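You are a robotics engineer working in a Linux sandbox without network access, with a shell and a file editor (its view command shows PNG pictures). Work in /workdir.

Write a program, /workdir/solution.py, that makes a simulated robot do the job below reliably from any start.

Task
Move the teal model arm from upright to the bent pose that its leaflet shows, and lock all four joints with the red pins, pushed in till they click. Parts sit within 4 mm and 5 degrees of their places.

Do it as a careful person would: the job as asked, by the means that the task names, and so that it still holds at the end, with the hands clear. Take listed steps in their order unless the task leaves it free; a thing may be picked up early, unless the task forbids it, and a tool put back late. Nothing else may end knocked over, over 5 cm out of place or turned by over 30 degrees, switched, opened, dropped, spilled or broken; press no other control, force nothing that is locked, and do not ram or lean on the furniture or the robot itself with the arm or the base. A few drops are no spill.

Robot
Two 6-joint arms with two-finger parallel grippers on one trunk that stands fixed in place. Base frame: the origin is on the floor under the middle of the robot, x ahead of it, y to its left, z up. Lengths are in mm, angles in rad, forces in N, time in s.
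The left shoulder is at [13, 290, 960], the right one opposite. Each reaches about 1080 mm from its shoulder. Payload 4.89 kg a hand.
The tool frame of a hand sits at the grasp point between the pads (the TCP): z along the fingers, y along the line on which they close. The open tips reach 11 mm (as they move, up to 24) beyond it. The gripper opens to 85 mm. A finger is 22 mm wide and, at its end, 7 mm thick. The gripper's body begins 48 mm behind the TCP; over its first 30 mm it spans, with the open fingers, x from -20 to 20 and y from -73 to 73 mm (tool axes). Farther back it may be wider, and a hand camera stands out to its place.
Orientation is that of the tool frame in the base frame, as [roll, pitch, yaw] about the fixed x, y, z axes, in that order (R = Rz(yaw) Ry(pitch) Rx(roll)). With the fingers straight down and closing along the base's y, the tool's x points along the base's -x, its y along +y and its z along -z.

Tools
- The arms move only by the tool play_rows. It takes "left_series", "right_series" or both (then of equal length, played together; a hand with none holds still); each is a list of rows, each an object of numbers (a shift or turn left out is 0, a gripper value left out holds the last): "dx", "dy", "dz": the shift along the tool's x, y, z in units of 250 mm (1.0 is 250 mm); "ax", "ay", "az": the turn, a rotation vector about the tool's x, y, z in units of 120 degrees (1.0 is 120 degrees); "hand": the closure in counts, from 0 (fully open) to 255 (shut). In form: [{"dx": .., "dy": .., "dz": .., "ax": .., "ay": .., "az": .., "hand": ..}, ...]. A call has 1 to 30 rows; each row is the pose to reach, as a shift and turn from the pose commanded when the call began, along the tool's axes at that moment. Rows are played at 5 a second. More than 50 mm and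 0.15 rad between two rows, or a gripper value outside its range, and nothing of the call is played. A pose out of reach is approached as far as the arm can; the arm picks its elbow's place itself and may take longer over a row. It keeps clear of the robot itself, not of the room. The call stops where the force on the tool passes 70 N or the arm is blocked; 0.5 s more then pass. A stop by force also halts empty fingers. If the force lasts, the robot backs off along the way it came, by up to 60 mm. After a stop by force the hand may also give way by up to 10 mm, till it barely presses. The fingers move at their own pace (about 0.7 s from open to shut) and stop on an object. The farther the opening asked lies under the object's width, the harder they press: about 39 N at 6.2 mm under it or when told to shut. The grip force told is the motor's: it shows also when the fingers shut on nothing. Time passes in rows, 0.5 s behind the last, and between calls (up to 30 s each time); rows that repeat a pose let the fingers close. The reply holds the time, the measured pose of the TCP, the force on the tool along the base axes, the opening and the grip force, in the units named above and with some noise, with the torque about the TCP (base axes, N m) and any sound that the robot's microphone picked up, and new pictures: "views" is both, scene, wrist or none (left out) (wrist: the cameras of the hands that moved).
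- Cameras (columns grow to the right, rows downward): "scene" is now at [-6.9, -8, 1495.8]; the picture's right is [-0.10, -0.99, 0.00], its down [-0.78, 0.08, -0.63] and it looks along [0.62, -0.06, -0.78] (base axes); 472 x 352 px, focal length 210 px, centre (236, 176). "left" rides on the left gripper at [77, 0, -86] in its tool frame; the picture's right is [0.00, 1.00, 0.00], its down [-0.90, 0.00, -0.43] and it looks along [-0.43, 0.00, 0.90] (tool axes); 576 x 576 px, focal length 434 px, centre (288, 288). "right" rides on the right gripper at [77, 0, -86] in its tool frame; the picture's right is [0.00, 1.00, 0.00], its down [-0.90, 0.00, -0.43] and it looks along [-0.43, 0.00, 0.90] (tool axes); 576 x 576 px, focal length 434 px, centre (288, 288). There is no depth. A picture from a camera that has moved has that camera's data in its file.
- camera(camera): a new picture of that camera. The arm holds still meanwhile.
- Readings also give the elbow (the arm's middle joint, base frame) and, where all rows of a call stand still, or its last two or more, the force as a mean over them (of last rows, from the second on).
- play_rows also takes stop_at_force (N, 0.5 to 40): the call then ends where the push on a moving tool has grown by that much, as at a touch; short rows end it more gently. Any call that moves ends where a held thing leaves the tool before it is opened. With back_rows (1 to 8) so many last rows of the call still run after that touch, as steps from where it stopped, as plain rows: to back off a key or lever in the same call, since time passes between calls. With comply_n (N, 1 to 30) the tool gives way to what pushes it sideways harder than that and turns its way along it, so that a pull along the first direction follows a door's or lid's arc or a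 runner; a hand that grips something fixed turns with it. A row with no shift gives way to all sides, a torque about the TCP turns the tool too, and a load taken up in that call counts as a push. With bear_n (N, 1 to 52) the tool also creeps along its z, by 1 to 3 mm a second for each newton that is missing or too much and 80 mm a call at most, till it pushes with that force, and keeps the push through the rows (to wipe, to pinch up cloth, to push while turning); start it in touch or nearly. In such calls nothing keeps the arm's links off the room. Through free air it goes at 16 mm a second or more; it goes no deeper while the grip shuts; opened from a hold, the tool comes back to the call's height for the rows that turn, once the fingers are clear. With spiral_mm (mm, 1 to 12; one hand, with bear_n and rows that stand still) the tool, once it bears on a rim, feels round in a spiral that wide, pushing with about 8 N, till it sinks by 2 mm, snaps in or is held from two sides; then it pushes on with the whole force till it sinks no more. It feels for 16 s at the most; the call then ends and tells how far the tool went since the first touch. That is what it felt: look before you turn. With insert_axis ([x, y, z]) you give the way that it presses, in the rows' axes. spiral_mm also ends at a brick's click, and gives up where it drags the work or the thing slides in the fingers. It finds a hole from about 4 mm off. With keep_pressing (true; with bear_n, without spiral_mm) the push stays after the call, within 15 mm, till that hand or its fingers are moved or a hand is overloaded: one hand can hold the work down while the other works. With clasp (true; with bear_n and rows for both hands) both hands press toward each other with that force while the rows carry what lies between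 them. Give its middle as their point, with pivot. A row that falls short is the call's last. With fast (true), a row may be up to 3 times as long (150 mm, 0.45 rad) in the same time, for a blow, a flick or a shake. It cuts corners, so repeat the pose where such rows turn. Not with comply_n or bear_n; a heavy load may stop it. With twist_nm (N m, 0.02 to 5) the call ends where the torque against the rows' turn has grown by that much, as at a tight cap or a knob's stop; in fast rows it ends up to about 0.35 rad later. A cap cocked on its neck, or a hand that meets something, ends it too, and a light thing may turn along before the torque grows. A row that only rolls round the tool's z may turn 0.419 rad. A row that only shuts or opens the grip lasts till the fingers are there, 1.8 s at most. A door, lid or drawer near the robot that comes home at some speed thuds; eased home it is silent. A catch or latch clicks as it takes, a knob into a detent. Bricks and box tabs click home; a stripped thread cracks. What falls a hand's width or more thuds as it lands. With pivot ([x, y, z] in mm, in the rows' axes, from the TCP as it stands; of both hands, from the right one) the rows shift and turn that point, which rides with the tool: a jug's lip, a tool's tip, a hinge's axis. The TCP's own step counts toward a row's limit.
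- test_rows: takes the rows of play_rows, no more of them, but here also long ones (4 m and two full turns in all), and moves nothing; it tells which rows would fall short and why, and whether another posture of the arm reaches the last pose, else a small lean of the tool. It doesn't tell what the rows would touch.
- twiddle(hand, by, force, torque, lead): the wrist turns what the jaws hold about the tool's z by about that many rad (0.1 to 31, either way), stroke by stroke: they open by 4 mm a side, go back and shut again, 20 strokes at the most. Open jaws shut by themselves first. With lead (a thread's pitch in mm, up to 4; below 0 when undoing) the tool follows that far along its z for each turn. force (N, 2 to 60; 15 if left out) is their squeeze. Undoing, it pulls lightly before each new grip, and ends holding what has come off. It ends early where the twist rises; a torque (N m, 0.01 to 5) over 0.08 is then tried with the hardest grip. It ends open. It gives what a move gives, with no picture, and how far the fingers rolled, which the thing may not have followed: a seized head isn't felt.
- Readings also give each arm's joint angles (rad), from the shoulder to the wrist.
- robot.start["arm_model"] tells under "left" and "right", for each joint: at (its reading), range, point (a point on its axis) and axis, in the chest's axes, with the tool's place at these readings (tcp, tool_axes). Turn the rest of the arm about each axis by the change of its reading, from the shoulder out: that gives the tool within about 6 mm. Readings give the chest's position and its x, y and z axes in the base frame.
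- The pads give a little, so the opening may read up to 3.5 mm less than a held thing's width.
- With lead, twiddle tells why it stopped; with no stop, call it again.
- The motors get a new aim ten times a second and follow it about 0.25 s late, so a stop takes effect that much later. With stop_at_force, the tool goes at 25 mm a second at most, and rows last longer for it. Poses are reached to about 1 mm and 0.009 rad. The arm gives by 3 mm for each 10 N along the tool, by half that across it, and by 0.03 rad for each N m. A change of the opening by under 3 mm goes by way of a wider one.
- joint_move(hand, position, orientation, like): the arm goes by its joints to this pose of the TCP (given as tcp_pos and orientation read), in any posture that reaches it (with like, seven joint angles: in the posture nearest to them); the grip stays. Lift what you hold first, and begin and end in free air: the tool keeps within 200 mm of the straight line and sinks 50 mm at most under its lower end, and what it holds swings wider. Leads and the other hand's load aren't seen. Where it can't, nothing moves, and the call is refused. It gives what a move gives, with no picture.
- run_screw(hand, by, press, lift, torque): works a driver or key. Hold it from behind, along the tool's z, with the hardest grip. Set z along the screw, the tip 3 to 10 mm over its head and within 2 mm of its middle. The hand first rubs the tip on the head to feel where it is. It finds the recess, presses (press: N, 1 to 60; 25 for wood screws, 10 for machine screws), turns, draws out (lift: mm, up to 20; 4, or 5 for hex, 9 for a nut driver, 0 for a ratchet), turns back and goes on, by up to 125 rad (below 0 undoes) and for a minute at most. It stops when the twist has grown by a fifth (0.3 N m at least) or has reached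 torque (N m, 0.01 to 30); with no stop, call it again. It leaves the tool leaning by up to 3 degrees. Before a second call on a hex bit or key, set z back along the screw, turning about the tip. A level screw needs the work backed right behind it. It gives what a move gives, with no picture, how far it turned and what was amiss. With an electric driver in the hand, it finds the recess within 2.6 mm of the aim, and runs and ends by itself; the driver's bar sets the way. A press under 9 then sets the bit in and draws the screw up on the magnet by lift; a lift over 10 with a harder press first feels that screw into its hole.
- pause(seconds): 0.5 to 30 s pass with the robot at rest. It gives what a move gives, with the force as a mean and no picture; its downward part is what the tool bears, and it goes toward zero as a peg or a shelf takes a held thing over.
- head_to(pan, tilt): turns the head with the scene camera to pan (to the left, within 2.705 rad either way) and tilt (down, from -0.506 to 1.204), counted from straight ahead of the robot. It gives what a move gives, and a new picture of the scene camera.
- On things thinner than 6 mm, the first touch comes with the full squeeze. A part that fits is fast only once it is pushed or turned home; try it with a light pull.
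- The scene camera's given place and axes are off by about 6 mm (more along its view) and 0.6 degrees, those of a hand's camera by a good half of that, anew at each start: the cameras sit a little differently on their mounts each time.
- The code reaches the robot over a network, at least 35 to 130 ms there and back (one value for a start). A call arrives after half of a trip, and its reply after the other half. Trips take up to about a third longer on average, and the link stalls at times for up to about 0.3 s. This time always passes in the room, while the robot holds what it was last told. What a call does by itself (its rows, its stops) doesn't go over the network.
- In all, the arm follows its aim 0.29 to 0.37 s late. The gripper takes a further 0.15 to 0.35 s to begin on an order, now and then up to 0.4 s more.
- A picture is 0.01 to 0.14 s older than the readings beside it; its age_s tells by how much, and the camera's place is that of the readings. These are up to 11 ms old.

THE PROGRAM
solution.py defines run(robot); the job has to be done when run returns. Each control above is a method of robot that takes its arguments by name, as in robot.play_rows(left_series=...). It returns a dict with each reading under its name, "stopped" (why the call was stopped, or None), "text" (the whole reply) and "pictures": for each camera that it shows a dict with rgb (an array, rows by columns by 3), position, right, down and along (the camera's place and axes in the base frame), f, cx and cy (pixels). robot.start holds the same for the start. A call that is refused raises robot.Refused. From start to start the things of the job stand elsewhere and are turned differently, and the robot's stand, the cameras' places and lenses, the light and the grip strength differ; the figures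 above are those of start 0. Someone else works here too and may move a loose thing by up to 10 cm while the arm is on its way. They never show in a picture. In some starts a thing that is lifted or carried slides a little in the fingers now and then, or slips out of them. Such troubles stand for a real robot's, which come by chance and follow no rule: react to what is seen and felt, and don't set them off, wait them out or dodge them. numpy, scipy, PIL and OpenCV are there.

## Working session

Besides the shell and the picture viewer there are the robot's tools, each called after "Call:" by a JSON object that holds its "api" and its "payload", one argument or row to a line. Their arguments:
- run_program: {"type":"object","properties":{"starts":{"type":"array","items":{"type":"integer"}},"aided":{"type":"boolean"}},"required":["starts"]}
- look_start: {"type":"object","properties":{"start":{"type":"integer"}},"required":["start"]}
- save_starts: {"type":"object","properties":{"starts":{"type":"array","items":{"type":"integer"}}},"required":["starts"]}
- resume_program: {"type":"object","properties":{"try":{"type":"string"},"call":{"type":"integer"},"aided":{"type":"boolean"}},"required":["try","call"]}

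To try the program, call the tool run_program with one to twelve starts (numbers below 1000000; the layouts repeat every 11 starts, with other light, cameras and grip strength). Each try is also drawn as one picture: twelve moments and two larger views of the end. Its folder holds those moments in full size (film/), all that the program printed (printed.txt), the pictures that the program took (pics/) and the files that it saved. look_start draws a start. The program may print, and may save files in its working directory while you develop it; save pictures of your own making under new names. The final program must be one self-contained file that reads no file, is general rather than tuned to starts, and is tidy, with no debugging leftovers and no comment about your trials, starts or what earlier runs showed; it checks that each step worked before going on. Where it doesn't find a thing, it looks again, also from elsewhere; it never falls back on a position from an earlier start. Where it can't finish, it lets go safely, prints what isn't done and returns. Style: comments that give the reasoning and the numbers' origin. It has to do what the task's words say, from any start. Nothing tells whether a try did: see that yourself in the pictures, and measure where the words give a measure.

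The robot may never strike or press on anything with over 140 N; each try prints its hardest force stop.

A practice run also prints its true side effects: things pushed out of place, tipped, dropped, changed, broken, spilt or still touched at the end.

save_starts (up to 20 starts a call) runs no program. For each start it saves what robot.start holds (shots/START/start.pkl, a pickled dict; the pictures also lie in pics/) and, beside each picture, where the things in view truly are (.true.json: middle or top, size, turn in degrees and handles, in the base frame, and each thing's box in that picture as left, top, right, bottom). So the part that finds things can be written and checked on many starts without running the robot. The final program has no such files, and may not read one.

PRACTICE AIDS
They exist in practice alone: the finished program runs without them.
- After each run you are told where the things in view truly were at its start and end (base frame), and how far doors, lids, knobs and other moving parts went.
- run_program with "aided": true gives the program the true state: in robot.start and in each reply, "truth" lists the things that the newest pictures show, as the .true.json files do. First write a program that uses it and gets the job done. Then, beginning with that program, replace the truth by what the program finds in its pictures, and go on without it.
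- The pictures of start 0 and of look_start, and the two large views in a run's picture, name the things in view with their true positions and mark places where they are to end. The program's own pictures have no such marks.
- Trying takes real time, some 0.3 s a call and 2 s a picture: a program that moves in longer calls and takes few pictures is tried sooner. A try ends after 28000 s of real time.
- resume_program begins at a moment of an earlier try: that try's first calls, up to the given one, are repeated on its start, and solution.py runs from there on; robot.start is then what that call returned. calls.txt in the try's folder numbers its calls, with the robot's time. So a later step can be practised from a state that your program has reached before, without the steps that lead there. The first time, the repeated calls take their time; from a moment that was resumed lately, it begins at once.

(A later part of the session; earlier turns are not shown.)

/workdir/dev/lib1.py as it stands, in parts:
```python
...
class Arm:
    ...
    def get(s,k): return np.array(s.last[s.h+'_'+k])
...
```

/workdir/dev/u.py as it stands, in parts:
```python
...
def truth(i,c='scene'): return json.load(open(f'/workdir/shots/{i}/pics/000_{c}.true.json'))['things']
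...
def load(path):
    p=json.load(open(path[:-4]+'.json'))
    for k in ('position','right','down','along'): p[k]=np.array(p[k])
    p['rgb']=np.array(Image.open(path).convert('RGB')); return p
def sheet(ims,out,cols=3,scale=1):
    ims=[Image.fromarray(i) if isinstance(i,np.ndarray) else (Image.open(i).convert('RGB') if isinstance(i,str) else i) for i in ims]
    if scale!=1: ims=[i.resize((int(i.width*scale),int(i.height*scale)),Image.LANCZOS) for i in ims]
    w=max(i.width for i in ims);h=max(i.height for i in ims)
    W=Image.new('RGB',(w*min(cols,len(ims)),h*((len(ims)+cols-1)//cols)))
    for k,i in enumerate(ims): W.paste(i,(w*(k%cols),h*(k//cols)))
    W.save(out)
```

```bash
cd /workdir; ls; ls dev runs; wc -l dev/*.py; cat dev/u.py; cat dev/lib1.py
```

```text
dev
pics
runs
shots
solution.py
start0
dev:
fitdims.py
geo.py
kin.py
lib0.py
lib1.py
rect.py
sl.sh
u.py

runs:
002_start1
003_start0
004_start0
005_start2
006_start2
007_start2
008_start2
009_start2
010_start2
010_start5
010_start6
   29 dev/fitdims.py
   78 dev/geo.py
   25 dev/kin.py
   48 dev/lib0.py
   58 dev/lib1.py
   15 dev/rect.py
   24 dev/u.py
  277 total
import numpy as np, pickle, json
from PIL import Image
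def start(i): return pickle.load(open(f'/workdir/shots/{i}/start.pkl','rb'))
def truth(i,c='scene'): return json.load(open(f'/workdir/shots/{i}/pics/000_{c}.true.json'))['things']
def ray(p,u,v):
    d=np.array(p['along'])+np.array(p['right'])*(u-p['cx'])/p['f']+np.array(p['down'])*(v-p['cy'])/p['f']
    return d/np.linalg.norm(d)
def onz(p,u,v,z):
    d=ray(p,u,v); o=np.array(p['position']); return o+d*(z-o[2])/d[2]
def proj(p,X):
    d=np.asarray(X,float)-np.array(p['position'])
    z=d@np.array(p['along'])
    return np.stack([p['cx']+p['f']*(d@np.array(p['right']))/z,p['cy']+p['f']*(d@np.array(p['down']))/z],-1)
def load(path):
    p=json.load(open(path[:-4]+'.json'))
    for k in ('position','right','down','along'): p[k]=np.array(p[k])
    p['rgb']=np.array(Image.open(path).convert('RGB')); return p
def sheet(ims,out,cols=3,scale=1):
    ims=[Image.fromarray(i) if isinstance(i,np.ndarray) else (Image.open(i).convert('RGB') if isinstance(i,str) else i) for i in ims]
    if scale!=1: ims=[i.resize((int(i.width*scale),int(i.height*scale)),Image.LANCZOS) for i in ims]
    w=max(i.width for i in ims);h=max(i.height for i in ims)
    W=Image.new('RGB',(w*min(cols,len(ims)),h*((len(ims)+cols-1)//cols)))
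    for k,i in enumerate(ims): W.paste(i,(w*(k%cols),h*(k//cols)))
    W.save(out)
import numpy as np, pickle
from scipy.spatial.transform import Rotation as Rot
def unit(v):
    v=np.asarray(v,float); return v/np.linalg.norm(v)
def frame(z,x):
    z=unit(z); x=np.asarray(x,float); x=unit(x-z*(x@z)); return np.column_stack([x,np.cross(z,x),z])
def rv(v): return Rot.from_rotvec(v).as_matrix()
def lg(R): return Rot.from_matrix(R).as_rotvec()
CAMP=np.array([77.,0,-86]); CAMA=unit([-0.43,0,0.903])
X,Y,Z=np.eye(3)
LOG=open('log.txt','w')
def log(*a): print(*a,file=LOG,flush=True)
PICS=[]
class Arm:
    def __init__(s,robot,h):
        s.r=robot; s.h=h; s.last=robot.start; s.m=robot.start['arm_model'][h]
        s.cmd=s.pose()
    def get(s,k): return np.array(s.last[s.h+'_'+k])
    def pose(s): return s.get('tcp_pos'),Rot.from_euler('xyz',s.get('orientation')).as_matrix()
    def play(s,poses,hand=None,base=None,**k):
        for a in range(0,len(poses),30):
            p0,R0=s.cmd if base is None else base
            base=None
            rows=[]
            for p,R in poses[a:a+30]:
                r=dict(zip(('dx','dy','dz','ax','ay','az'),map(float,(*(R0.T@(p-p0)/250),*(lg(R0.T@R)/(2*np.pi/3))))))
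                if hand is not None: r['hand']=hand
                rows.append(r)
            s.last=s.r.play_rows(**{s.h+'_series':rows},**k)
            s.cmd=poses[a:a+30][-1]
            q,Q=s.pose()
            extra=[l for l in s.last['text'].split('\n') if not l.startswith(('left_','right_','chest','head','t:','right joints','left joints'))]
            log(f't={s.last["t"]:.1f}',s.h[0],np.round(q,1),'e',np.round(q-s.cmd[0],1),np.round(lg(Q@s.cmd[1].T)*1000).astype(int),'F',s.get('ft_force'),s.get('moment'),'w',s.get('grip_width'),s.get('grip_force'),'J',np.round(s.get('joint angles')[[0,1,3,4,5,6]],2),s.last['stopped'] or '',*extra)
            if s.last['stopped']:
                s.cmd=s.pose(); break
        return s.last
    def move(s,p,R=None,step=45,astep=0.14,hold=2,sync=True,**k):
        if sync: s.cmd=s.pose()
        p0,R0=s.cmd; p=np.asarray(p,float)
        if R is None: R=R0
        w=lg(R0.T@R)
        n=int(max(1,np.ceil(np.linalg.norm(p-p0)/step),np.ceil(np.linalg.norm(w)/astep)))
        return s.play([(p0+(p-p0)*i/n,R0@rv(w*i/n)) for i in range(1,n+1)]+[(p,R)]*hold,**k)
    def hold(s,n=2,**k): return s.play([s.cmd]*n,**k)
    def arc(s,c,w,n,hold=1,**k):
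        p0,R0=s.cmd
        P=[(c+rv(w*i/n)@(p0-c),rv(w*i/n)@R0) for i in range(1,n+1)]
        return s.play(P+P[-1:]*hold,**k)
    def pic(s,tag='',cam=None):
        r=s.r.camera(camera=cam or s.h); p=r['pictures'][cam or s.h]
        p=dict(p,tcp=s.pose(),tag=tag,cam=cam or s.h,width=s.get('grip_width'),truth=r.get('truth')); PICS.append(p); pickle.dump(PICS,open('pics.pkl','wb'))
        if r.get('truth'): log('  pic',len(PICS)-1,tag,[(x['name'][6:],x.get('now')) if 'model' in x['name'] else (x['centre'],x['yaw'],x['tilt']) for x in r['truth'] if 'model' in x['name'] or 'lock' in x['name']])
        return p
    def campose(s,eye,at,xhint):
        R=frame(np.asarray(at,float)-eye,xhint)@frame(CAMA,X).T
        return np.asarray(eye,float)-R@CAMP,R
    def look(s,eye,at,xhint=-Z,tag=''):
        s.move(*s.campose(np.asarray(eye,float),at,xhint)); return s.pic(tag)
```

```bash
cd /workdir; cat dev/kin.py; cat dev/geo.py; cat dev/fitdims.py; cat solution.py | tail -120
```

```text
import numpy as np, pickle
from scipy.spatial.transform import Rotation as Rot
X,Y,Z=np.eye(3)
def unit(v):
    v=np.asarray(v,float); return v/np.linalg.norm(v)
def frame(z,x):
    z=unit(z); x=np.asarray(x,float); x=unit(x-z*(x@z)); return np.column_stack([x,np.cross(z,x),z])
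def rv(v): return Rot.from_rotvec(v).as_matrix()
def lg(R): return Rot.from_matrix(R).as_rotvec()
class Kin:
    def __init__(s,st,h):
        m=st['arm_model'][h]; J=[0,1,3,4,5,6]; o=np.array(st['chest position'])
        s.at=np.array(m['at'])[J]; s.rng=np.array(m['range'])[J]; s.pt=np.array(m['point'])[J]+o; s.ax=np.array(m['axis'])[J]; s.tcp=np.array(m['tcp'])+o; s.R=np.array(m['tool_axes']).T
    def fk(s,q):
        R=np.eye(3);t=np.zeros(3);P=[];A=[]
        for p,a,d in zip(s.pt,s.ax,q-s.at):
            P.append(R@p+t);A.append(R@a); r=rv(a*d); t=t+R@(p-r@p); R=R@r
        return R@s.tcp+t,R@s.R,np.array(P),np.array(A)
    def ik(s,p,R,q):
        q=np.array(q,float)
        for i in range(60):
            t,Q,P,A=s.fk(q); e=np.r_[(p-t)/300,lg(R@Q.T)]
            if np.linalg.norm(e)<1e-4: return q
            J=np.r_[np.cross(A,t-P).T/300,A.T]; d=np.linalg.solve(J.T@J+1e-4*np.eye(6),J.T@e); q+=d*min(1,.4/abs(d).max())
        return None
import numpy as np, cv2, pickle
from scipy.spatial.transform import Rotation as Rot
from scipy.optimize import least_squares
from scipy.ndimage import map_coordinates
X,Y,Z=np.eye(3)
def rv(v): return Rot.from_rotvec(v).as_matrix()
D0=dict(x0=15.5,step=10.,zs=88.,l1=86.,l2=82.,half=4.,lw=16.,hole=24.,wr=7.6,wh=1.5,hr=10.5,hh=1.5,tr=52.,tz=48.,tt=8.,tx=-30.,ty=-30.,twr=7.6,twh=1.5,
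        dial=6.,m0=27.,m1=35.5,mw=2.,a1=30.,a2=75.,a3=75.,br=50.,bz0=27.,bz1=38.,bw=2.,tm0=36.,tmw=2.,pt=26.,pb=7.)
def circ(c,r,n,a0=0,a1=360):
    a=np.radians(a0+(a1-a0)*(np.arange(n)+.5)/n); N=np.c_[np.cos(a),np.sin(a)]; return np.array(c)+r*N,N
def seg(a,b,n):
    a=np.array(a,float);b=np.array(b,float);t=(b-a)/np.linalg.norm(b-a)
    return a+(b-a)*((np.arange(n)+.5)/n)[:,None],np.tile([t[1],-t[0]],(n,1))
def edges(d):
    E=[]
    def add(part,PN,axes,h0,h1,kind,tag):
        P,N=PN; A=np.array(axes,float)
        for p,n in zip(P,N): E.append((part,kind,*(p@A[:2]+h0*A[2]),*(p@A[:2]+h1*A[2]),*(n@A[:2]),*np.cross(A[2],n@A[:2]),tag))
    F=[Y,Z,X]; T=[X,Y,Z]
    # kind: 0 teal inside, 1 teal outside, 2 red inside
    for k in range(3):
        h=d['half'];w=d['lw']
        add(2+k,seg((w,0),(w,28),8),F,-h,h,0,0); add(2+k,seg((-w,28),(-w,0),8),F,-h,h,0,0)
        add(2+k,circ((0,0),w,4,180,235),F,-h,h,0,1); add(2+k,circ((0,0),w,4,305,360),F,-h,h,0,1)
        add(2+k,circ((0,d['hole']),d['wr'],20),F,-h-d['wh'],-h,1,2)
        add(2+k,circ((0,0),d['hr'],20),F,-h-d['hh'],-h,1,3)
        a=np.radians(d['a%d'%(k+1)]); u=np.array([-np.sin(a),-np.cos(a)]); v=np.array([-u[1],u[0]]); w=d['mw']
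        o=np.array([0,[d['zs'],d['l1'],d['l2']][k]]); x=(d['x0'] if k==0 else -d['step'])+d['dial']
        c=[o+u*d['m0']-v*w,o+u*d['m1']-v*w,o+u*d['m1']+v*w,o+u*d['m0']+v*w]
        for i in range(4):
            a,b=c[i],c[(i+1)%4]; add(1+k,seg(a+(b-a)*.2,a+(b-a)*.8,3 if i%2==0 else 1),F,x,x,2,4)
    add(1,circ((0,0),d['tr'],60),T,d['tz'],d['tz']-d['tt'],0,5)
    add(1,circ((d['tx'],d['ty']),d['twr'],20),T,d['tz']+d['twh'],d['tz'],1,6)
    w=d['tmw']
    add(1,seg((-50,-w),(-38,-w),4),T,d['tz'],d['tz'],2,7); add(1,seg((-38,w),(-50,w),4),T,d['tz'],d['tz'],2,7); add(1,seg((-d['tm0'],-1),(-d['tm0'],1),1),T,d['tz'],d['tz'],2,7)
    w=d['bw']; 
    add(0,seg((w,d['bz0']+2),(w,d['bz1']-3),5),F,-d['br'],-d['br'],2,8); add(0,seg((-w,d['bz1']-3),(-w,d['bz0']+2),5),F,-d['br'],-d['br'],2,8)
    add(0,seg((-1,d['bz0']),(1,d['bz0']),1),F,-d['br'],-d['br'],2,8)
    return np.array(E)
def frames(base,q,d):
    o=np.array(base[:3]); R=rv(Z*base[3]); out=[(o,R)]
    R=R@rv(Z*q[0]); out.append((o,R))
    for k,off in enumerate(([d['x0'],0,d['zs']],[-d['step'],0,d['l1']],[-d['step'],0,d['l2']])):
        o=o+R@np.array(off); R=R@rv(-X*q[k+1]); out.append((o,R))
    return out
def cam(p,c):
    R=np.column_stack([p['right'],p['down'],p['along']]); return np.array(p['position'])+R@c[:3],R@rv(c[3:6])
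def pr(p,c,P):
    o,R=cam(p,c); L=(P-o)@R; xy=L[:,:2]/L[:,2:]
    if len(c)>6: xy=xy*(1+c[6]+c[7]*(xy**2).sum(1,keepdims=True))
    return xy*p['f']+[p['cx'],p['cy']]
def world(E,fr):
    O=np.array([f[0] for f in fr])[E[:,0].astype(int)]; R=np.array([f[1] for f in fr])[E[:,0].astype(int)]
    m=lambda a:np.einsum('nij,nj->ni',R,E[:,a:a+3])
    return O+m(2),O+m(5),m(8),m(11)
def chan(p):
    if 'c' not in p:
        a=p['rgb'].astype(np.float32); p['c']=(a[...,1]+a[...,2])/2-a[...,0]; p['n']=p['c']/(a.mean(2)+12)
    return p['c'],p['n']
def match(p,c,E,fr,rng):
    P0,P1,N,T=world(E,fr); o,R=cam(p,c)
    far=np.einsum('ni,ni->n',N,o-P0)>0; P=np.where(far[:,None],P1,P0)
    uv=pr(p,c,P); t=pr(p,c,P+T*.1)-uv; n=np.c_[t[:,1],-t[:,0]]; n/=np.linalg.norm(n,axis=1,keepdims=True)
    n*=np.sign(np.einsum('ni,ni->n',n,pr(p,c,P+N*.1)-uv))[:,None]
    s=np.arange(-rng-4,rng+4.01,.5); S=uv[:,None]+n[:,None]*s[:,None]-.5
    C,Nn=chan(p); g=lambda im:map_coordinates(im,[S[...,1],S[...,0]],order=1,mode='nearest')
    v=g(C); w=g(Nn); kind=E[:,1]
    sg=np.where(kind==0,-1,1)[:,None]; G=np.gradient(v,axis=1)*sg
    ins=np.roll(w,5,1); out=np.roll(w,-5,1)
    ok=np.where((kind==0)[:,None],(ins>.35)&(abs(out)<.35),np.where((kind==1)[:,None],(out>.35)&(abs(ins)<.35),(ins<-.5)&(out>-.35)))
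    sc=np.where(ok,G,0); sc[:,:8]=0; sc[:,-8:]=0
    j=sc.argmax(1); idx=np.clip(j[:,None]+np.arange(-5,6),0,len(s)-1); r=np.arange(len(j))[:,None]
    W=np.maximum(G[r,idx]-.2*G[r[:,0],j][:,None],0); e=(W*s[idx]).sum(1)/(W.sum(1)+1e-9)
    good=(sc.max(1)>1.5)&(uv.min(1)>8)&(uv.max(1)<568)&((P-o)@R[:,2]>30)
    return good,far,uv+n*e[:,None],n
def resid(p,c,E,fr,m):
    good,far,tg,n=m; P0,P1,_,_=world(E[good],fr); P=np.where(far[good][:,None],P1,P0)
    return np.einsum('ni,ni->n',pr(p,c,P)-tg[good],n[good])
from geo import *
import u,glob
P=pickle.load(open('../runs/006_start2/pics.pkl','rb'))
V=[]
for i in (5,8,9,10,11,12,13,14,15,16,18,19,20,22,24,28,29):
    p=P[i]; t={x['name']:x.get('now') for x in p['truth']}
    V.append((p,np.radians([t.get('model arm '+n,0) for n in('turntable','upper link','forearm','hand')])))
for f in sorted(glob.glob('../runs/005_start2/pics/*_right.png'))[1:]: V.append((u.load(f),np.radians([45,0,0,0])))
keys=list(D0); x=np.r_[655,-5,720,0,np.zeros(8),[D0[k] for k in keys]]; x0=x.copy()
sig=np.r_[5,5,.001,.05,5,5,5,.01,.01,.01,.01,.01,[3]*len(keys)]
un=lambda x:(x[:4],x[4:12],dict(zip(keys,x[12:])))
for rng in (10,6,3,2,2):
    b,c,d=un(x); E=edges(d); M=[match(p,c,E,frames(b,q,d),rng) for p,q in V]
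    def f(x):
        b,c,d=un(x); E=edges(d); return np.concatenate([resid(p,c,E,frames(b,q,d),m)/.4 for (p,q),m in zip(V,M)]+[(x-x0)/sig])
    r=least_squares(f,x,loss='soft_l1',x_scale=sig,max_nfev=12); x=r.x
    print(rng,len(r.fun),np.median(abs(r.fun))*.4)
b,c,d=un(x); print(b,c.round(4)); sd=np.sqrt(np.diag(np.linalg.inv(r.jac.T@r.jac)))
print({k:(round(v,2),round(s,2)) for (k,v),s in zip(d.items(),sd[12:].tolist()) for v in [float(v)]}, sd[:12].round(4))
E=edges(d)
for (p,q),m in zip(V,M):
    e=resid(p,c,E,frames(b,q,d),m); print(len(e),round(float(np.median(abs(e))),2),end=' | ')
ims=[]
for k in (1,9,19,21):
    p,q=V[k]; m=M[k]; im=cv2.resize(p['rgb'],None,fx=1.5,fy=1.5)
    P0,P1,_,_=world(E,frames(b,q,d)); uv=pr(p,c,np.where(m[1][:,None],P1,P0))
    for g,w in zip(m[0],uv): cv2.circle(im,(int(w[0]*1.5),int(w[1]*1.5)),1,(255,255,0) if g else (255,0,255),-1)
    ims.append(im)
u.sheet(ims[2:],'../pics/a.png',2)
import numpy as np, pickle
from scipy.spatial.transform import Rotation as Rot
def unit(v):
    v=np.asarray(v,float); return v/np.linalg.norm(v)
def frame(z,x):
    z=unit(z); x=np.asarray(x,float); x=unit(x-z*(x@z)); return np.column_stack([x,np.cross(z,x),z])
def rv(v): return Rot.from_rotvec(v).as_matrix()
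def lg(R): return Rot.from_matrix(R).as_rotvec()
CAMP=np.array([77.,0,-86]); CAMA=unit([-0.43,0,0.903])
X,Y,Z=np.eye(3)
LOG=open('log.txt','w')
def log(*a): print(*a,file=LOG,flush=True)
PICS=[]
class Arm:
    def __init__(s,robot,h):
        s.r=robot; s.h=h; s.last=robot.start; s.m=robot.start['arm_model'][h]
        s.cmd=s.pose()
    def get(s,k): return np.array(s.last[s.h+'_'+k])
    def pose(s): return s.get('tcp_pos'),Rot.from_euler('xyz',s.get('orientation')).as_matrix()
    def play(s,poses,hand=None,base=None,**k):
        for a in range(0,len(poses),30):
            p0,R0=s.cmd if base is None else base
            base=None
            rows=[]
            for p,R in poses[a:a+30]:
                r=dict(zip(('dx','dy','dz','ax','ay','az'),map(float,(*(R0.T@(p-p0)/250),*(lg(R0.T@R)/(2*np.pi/3))))))
                if hand is not None: r['hand']=hand
                rows.append(r)
            s.last=s.r.play_rows(**{s.h+'_series':rows},**k)
            s.cmd=poses[a:a+30][-1]
            q,Q=s.pose()
            extra=[l for l in s.last['text'].split('\n') if not l.startswith(('left_','right_','chest','head','t:','right joints','left joints'))]
            log(f't={s.last["t"]:.1f}',s.h[0],np.round(q,1),'e',np.round(q-s.cmd[0],1),np.round(lg(Q@s.cmd[1].T)*1000).astype(int),'F',s.get('ft_force'),s.get('moment'),'w',s.get('grip_width'),s.get('grip_force'),'J',np.round(s.get('joint angles')[[0,1,3,4,5,6]],2),s.last['stopped'] or '',*extra)
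            if s.last['stopped']:
                s.cmd=s.pose(); break
        return s.last
    def move(s,p,R=None,step=45,astep=0.14,hold=2,sync=True,**k):
        if sync: s.cmd=s.pose()
        p0,R0=s.cmd; p=np.asarray(p,float)
        if R is None: R=R0
        w=lg(R0.T@R)
        n=int(max(1,np.ceil(np.linalg.norm(p-p0)/step),np.ceil(np.linalg.norm(w)/astep)))
        return s.play([(p0+(p-p0)*i/n,R0@rv(w*i/n)) for i in range(1,n+1)]+[(p,R)]*hold,**k)
    def hold(s,n=2,**k): return s.play([s.cmd]*n,**k)
    def arc(s,c,w,n,hold=1,**k):
        p0,R0=s.cmd
        P=[(c+rv(w*i/n)@(p0-c),rv(w*i/n)@R0) for i in range(1,n+1)]
        return s.play(P+P[-1:]*hold,**k)
    def pic(s,tag='',cam=None):
        r=s.r.camera(camera=cam or s.h); p=r['pictures'][cam or s.h]
        p=dict(p,tcp=s.pose(),tag=tag,cam=cam or s.h,width=s.get('grip_width'),truth=r.get('truth')); PICS.append(p); pickle.dump(PICS,open('pics.pkl','wb'))
        if r.get('truth'): log('  pic',len(PICS)-1,tag,[(x['name'][6:],x.get('now')) if 'model' in x['name'] else (x['centre'],x['yaw'],x['tilt']) for x in r['truth'] if 'model' in x['name'] or 'lock' in x['name']])
        return p
    def campose(s,eye,at,xhint):
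        R=frame(np.asarray(at,float)-eye,xhint)@frame(CAMA,X).T
        return np.asarray(eye,float)-R@CAMP,R
    def look(s,eye,at,xhint=-Z,tag=''):
        s.move(*s.campose(np.asarray(eye,float),at,xhint)); return s.pic(tag)
def settle(A,T,tol=.7,n=4):
    for i in range(n):
        if np.linalg.norm(T-A.pose()[0])<tol: return
        A.move(T,hold=1)
cnt=lambda w:int(round((85.3-w)/.335))
s,c=np.sin(np.radians(50)),np.cos(np.radians(50))
def conv(t): return [(np.array(x['centre']),np.array([-np.sin(np.radians(x['yaw'])),np.cos(np.radians(x['yaw'])),0])) for x in t if x['name']=='lock pin']
def near(p,P): return min(conv(p['truth']),key=lambda k:np.linalg.norm(k[0]-P))
def inhand(A,tag):
    p=A.pic(tag); t,R=A.pose(); x=min([x for x in p['truth'] if x['name']=='lock pin'],key=lambda x:np.linalg.norm(x['centre']-t))
    log('>>',tag,(R.T@(x['centre']-t)).round(1),x['tilt'],A.get('grip_width'),A.get('grip_force')); return A.get('grip_width')>10
def run(robot):
    A=Arm(robot,'right')
    cen,a=min(conv(robot.start['truth']),key=lambda k:k[0][1]+.3*abs(k[0][0]-600))
    P=np.array([640,-400,729.]); b=Y
    A.move([520,-350,950])
    for it in range(2):
        h=cen-12*a; x=a if a[0]<0 else -a
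        R=frame(-Z,x); T=h+Z*(24.3-9+1.5)
        A.move(T+Z*100,R,hand=cnt(34)); A.move(T+Z*3,stop_at_force=8); settle(A,T); A.hold(4,hand=255); inhand(A,'held')
        A.move(T+Z*100)
        if inhand(A,'lifted'):
            b=Y; Q=frame(-Z,(b if x@a>0 else -b)-X*.01)
            A.move(P+Z*100,Q)
            if inhand(A,'carried'):
                A.move(P+Z*20); A.move(P+Z*15,stop_at_force=4); A.hold(3,hand=cnt(30)); A.move(P+Z*100); break
        robot.pause(seconds=2); cen,a=near(A.pic('lost'),T)
    for it in range(3):
        cen,a=near(A.pic('st'),P)
        if a[1]<.5 or np.linalg.norm(cen-P)>90: return
        h=cen-13*a
        R=frame(s*a-c*Z,Z); corner=h*[1,1,0]+Z*721.5; T=corner+R[:,0]*11-R[:,2]*24.3
        A.move(T-R[:,2]*50,R,hand=cnt(34)); A.move(T+Z,stop_at_force=8); settle(A,T); A.hold(4,hand=255); inhand(A,'T held')
        A.move(T+Z*100)
        if not inhand(A,'T lifted'): continue
        R2=rv(np.cross(a,-Z)*np.pi/2)@R; tip=R.T@(cen+24*a-T)
        T2=P*[1,1,0]+Z*720-R2@tip
        A.move(T2+Z*40,R2)
        if not inhand(A,'T turned'): continue
        A.move(T2+Z*3); A.move(T2-Z*12,step=1.5,stop_at_force=15+10*it); inhand(A,'T pushed'); A.move(T+Z*100,R)
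        if not inhand(A,'T back'): continue
        A.move(T+Z*5); A.move(T-Z*1,stop_at_force=4); A.hold(3,hand=cnt(30)); A.move(T+Z*70)
```

View /workdir/start0/pics/000_scene.png

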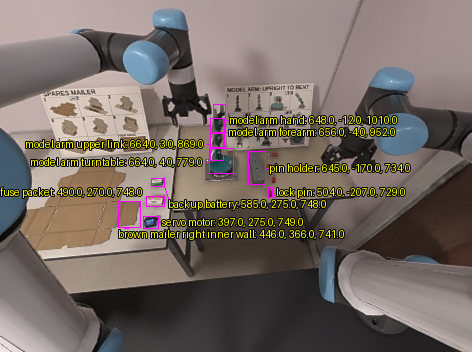

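```bash
cd /workdir/dev; cat > t1.py <<'E'
import pickle,u,numpy as np
P=pickle.load(open('../runs/008_start2/pics.pkl','rb'))
print([(i,p['tag']) for i,p in enumerate(P)])
u.sheet([p['rgb'] for p in P[:12]],'../pics/a.png',4,.7)
P=pickle.load(open('../runs/006_start2/pics.pkl','rb'))
print([(i,p['tag']) for i,p in enumerate(P)])
u.sheet([P[i]['rgb'] for i in (5,9,12,16,19,22,24,28)],'../pics/b.png',4,.7)
E
python t1.py; cat sl.sh
```

```text
[(0, ''), (1, ''), (2, ''), (3, 'lgrip'), (4, 'tt'), (5, 'tt'), (6, 'tt'), (7, 'tt'), (8, 'rel'), (9, 'over'), (10, 'pre'), (11, 'held'), (12, 'carried'), (13, 'stagepre'), (14, 'around'), (15, 'held2'), (16, 'lifted'), (17, 'far'), (18, 'near'), (19, 'in'), (20, 'out'), (21, ''), (22, 'lgrip'), (23, 'sh'), (24, 'sh'), (25, 'sh'), (26, 'sh'), (27, 'sh'), (28, 'sh')]
[(0, 'own0'), (1, 'front0'), (2, 'own100'), (3, 'own170'), (4, 'front170'), (5, 'own200'), (6, 'own255'), (7, 'side'), (8, 'pre'), (9, 'grip'), (10, 'tt'), (11, 'tt'), (12, 'tt'), (13, 'rel'), (14, 'sh'), (15, 'sh'), (16, 'rel'), (17, 'later'), (18, 'pre'), (19, 'el'), (20, 'el'), (21, 'el'), (22, 'rel'), (23, 'later'), (24, 'pre'), (25, 'wr'), (26, 'wr'), (27, 'wr'), (28, 'rel'), (29, 'end')]
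# short log
sed -E "s/ +/ /g; s/\[ /[/g; s/ \]/]/g; s/\('arm ([a-z])[a-z ]*', ([-0-9.]*)\)/\1\2/g; s/\] \[[-0-9 ]*\] F/] F/; s/ J \[[^]]*\]//; s/\.0,/,/g" "$@"
```

View /workdir/pics/a.png

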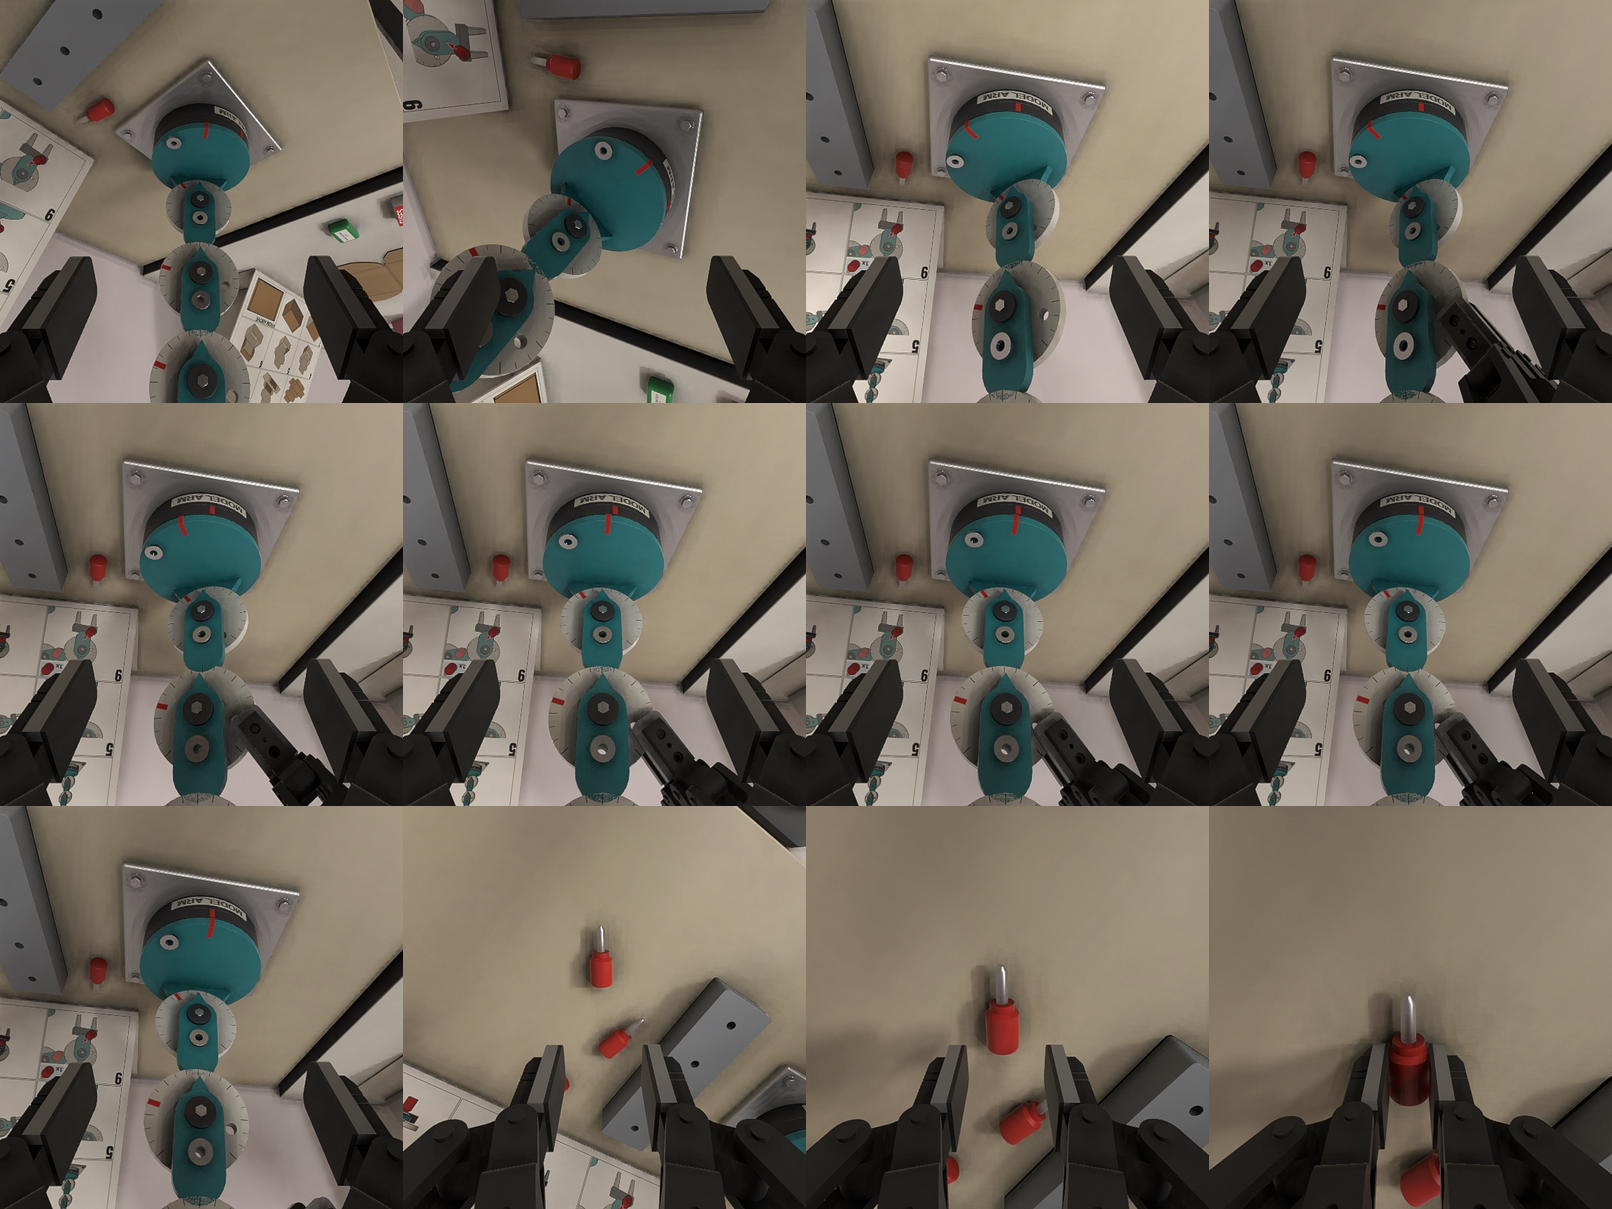

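View /workdir/pics/b.png

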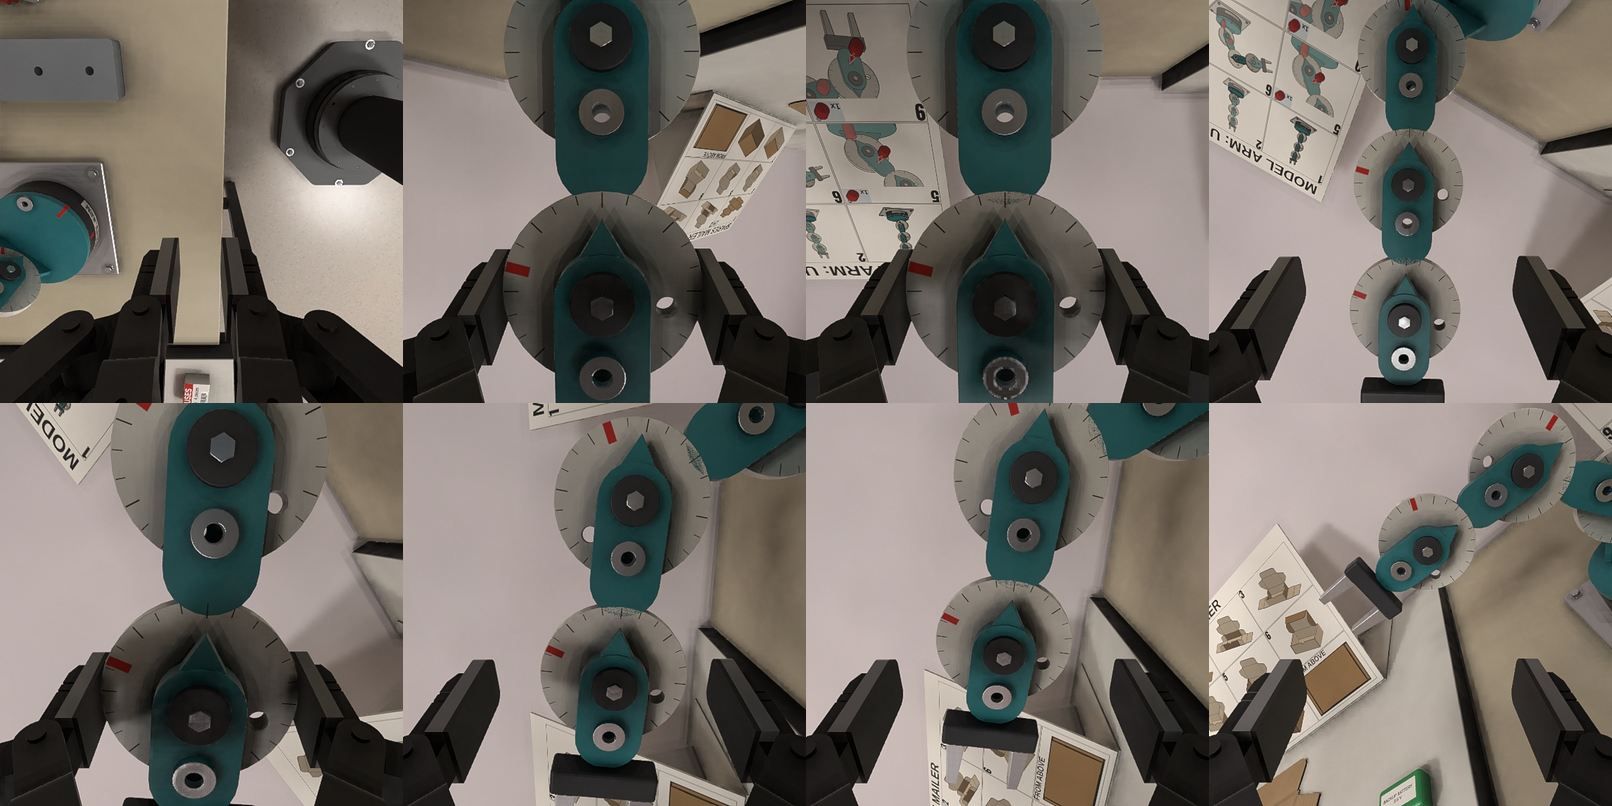

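```bash
cd /workdir/dev; cat > t2.py <<'E'
import u,numpy as np,cv2
ims=[]
for i in range(11):
    T={}
    for c in('scene','right','left'):
        for t in u.truth(i,c): T[(t['name'],tuple(t.get('centre',t.get('top',[0]))))]=t
    im=np.full((400,400,3),(200,190,160),np.uint8)
    f=lambda P:np.int32(np.c_[(90-np.array(P)[:,1]),(830-np.array(P)[:,0])]*.95*8)
    def box(c,yaw,a,b,col):
        r=np.radians(yaw);U=np.array([np.cos(r),np.sin(r)]);V=np.array([-U[1],U[0]]);c=np.array(c[:2])
        cv2.fillPoly(im,[f([c+U*a[k]+V*b[l] for k,l in((0,0),(1,0),(1,1),(0,1))])],col,cv2.LINE_AA,3)
    box([655,-5],0,(-70,70),(-70,70),(170,170,180)); box([794,-293],0,(0,40),(-210,210),(255,255,255)); box([455,0],0,(-100,0),(-600,600),(60,60,60))
    for (n,c),t in T.items():
        if n=='pin holder': box(c,t['yaw'],(-t['size'][0]/2,t['size'][0]/2),(-t['size'][1]/2,t['size'][1]/2),(110,110,120))
    for (n,c),t in T.items():
        if n=='lock pin': box(c,t['yaw'],(-9,9),(-24,-1),(200,0,0)); box(c,t['yaw'],(-3,3),(-1,24),(40,40,40))
    print(i,[(c,t['yaw'],t['tilt']) for (n,c),t in T.items() if n=='lock pin'])
    cv2.putText(im,str(i),(5,25),0,.8,(0,0,0),2); ims.append(im)
u.sheet(ims,'../pics/a.png',4)
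E
python t2.py | sed 's/\.0//g'; python -c "
import u,json
print(json.dumps([t for t in u.truth(0) if 'pin' in t['name'] or 'model' in t['name']])[:1800])"
```

```text
0 [((504, -207, 729), -91, 90), ((723, -267, 729), -11, 90), ((647, -247, 729), 173, 90), ((574, -242, 729), -105, 90)]
1 [((592, -123, 729), 109, 90), ((522, -184, 729), -7, 90), ((646, -256, 729), 37, 90), ((582, -279, 729), -56, 90)]
2 [((720, -110, 729), -99, 90), ((591, -286, 729), 123, 90), ((737, -258, 729), -109, 90), ((641, -230, 729), 78, 90)]
3 [((602, -121, 729), -80, 90), ((746, -230, 729), -13, 90), ((626, -259, 729), -87, 90)]
4 [((525, -114, 729), -153, 90), ((569, -246, 729), 59, 90), ((732, -114, 729), -106, 90), ((645, -253, 729), -143, 90)]
5 [((654, -284, 729), 20, 90), ((757, -200, 729), 162, 90), ((518, -206, 729), -152, 90), ((596, -98, 729), -112, 90)]
6 [((664, -129, 729), 116, 90), ((636, -276, 729), 40, 90), ((568, -242, 729), -132, 90), ((719, -136, 729), -113, 90)]
7 [((638, -74, 737), -127, 90), ((511, -203, 729), -163, 90), ((725, -258, 729), 128, 90), ((649, -221, 729), 150, 90)]
8 [((729, -251, 729), -148, 90), ((638, -88, 730), 28, 94), ((608, -296, 729), -88, 90), ((676, -115, 729), 51, 90)]
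9 [((509, -159, 729), -59, 90), ((716, -114, 729), -161, 90), ((537, -218, 752), 69, 2), ((728, -248, 729), 122, 90)]
10 [((550, -262, 729), -8, 90), ((529, -195, 729), 55, 90), ((654, -276, 729), -48, 90), ((751, -128, 729), -157, 90)]
[{"name": "lock pin", "centre": [504.0, -207.0, 729.0], "size": [18.0, 18.0, 48.0], "yaw": -91.0, "tilt": 90, "foot_top_z": [720.0, 738.0], "box": [268, 187, 272, 197]}, {"name": "lock pin", "centre": [723.0, -267.0, 729.0], "size": [18.0, 18.0, 48.0], "yaw": -11.0, "tilt": 90, "foot_top_z": [720.0, 738.0]}, {"name": "lock pin", "centre": [647.0, -247.0, 729.0], "size": [18.0, 18.0, 48.0], "yaw": 173.0, "tilt": 90, "foot_top_z": [720.0, 738.0]}, {"name": "lock pin", "centre": [574.0, -242.0, 729.0], "size": [18.0, 18.0, 48.0], "yaw": -105.0, "tilt": 90, "foot_top_z": [720.0, 738.0]}, {"name": "model arm hand", "centre": [648.0, -12.0, 1010.0], "moves": "turns", "axis": [-0.71, -0.71, 0.0], "pivot": [652.0, -8.0, 976.0], "now": -0.0, "shut_open": [-15.0, 90.0], "box": [213, 104, 225, 132]}, {"name": "model arm forearm", "centre": [656.0, -4.0, 952.0], "moves": "turns", "axis": [-0.71, -0.71, 0.0], "pivot": [659.0, -1.0, 894.0], "now": -0.0, "shut_open": [-15.0, 95.0], "box": [210, 118, 224, 147]}, {"name": "model arm upper link", "centre": [664.0, 3.0, 869.0], "moves": "turns", "axis": [-0.71, -0.71, 0.0], "pivot": [666.0, 6.0, 808.0], "now": -0.0, "shut_open": [-15.0, 55.0], "box": [210, 133, 223, 160]}, {"name": "model arm turntable", "centre": [664.0, 4.0, 779.0], "moves": "turns", "axis": [0.0, 0.0, 1.0], "pivot": [655.0, -5.0, 760.0], "now": 45.0, "shut_open": [-20.0, 65.0], "box": [209, 148, 233, 173]}, {"name": "pin holder", "centre": [645.0, -170.0, 734.0], "size": [50.0, 180.0, 28.0], "yaw": -90.0, "tilt": 0, "foot_top_z": [720.0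, 748.0], "box": [248, 151, 265, 184]}]
```

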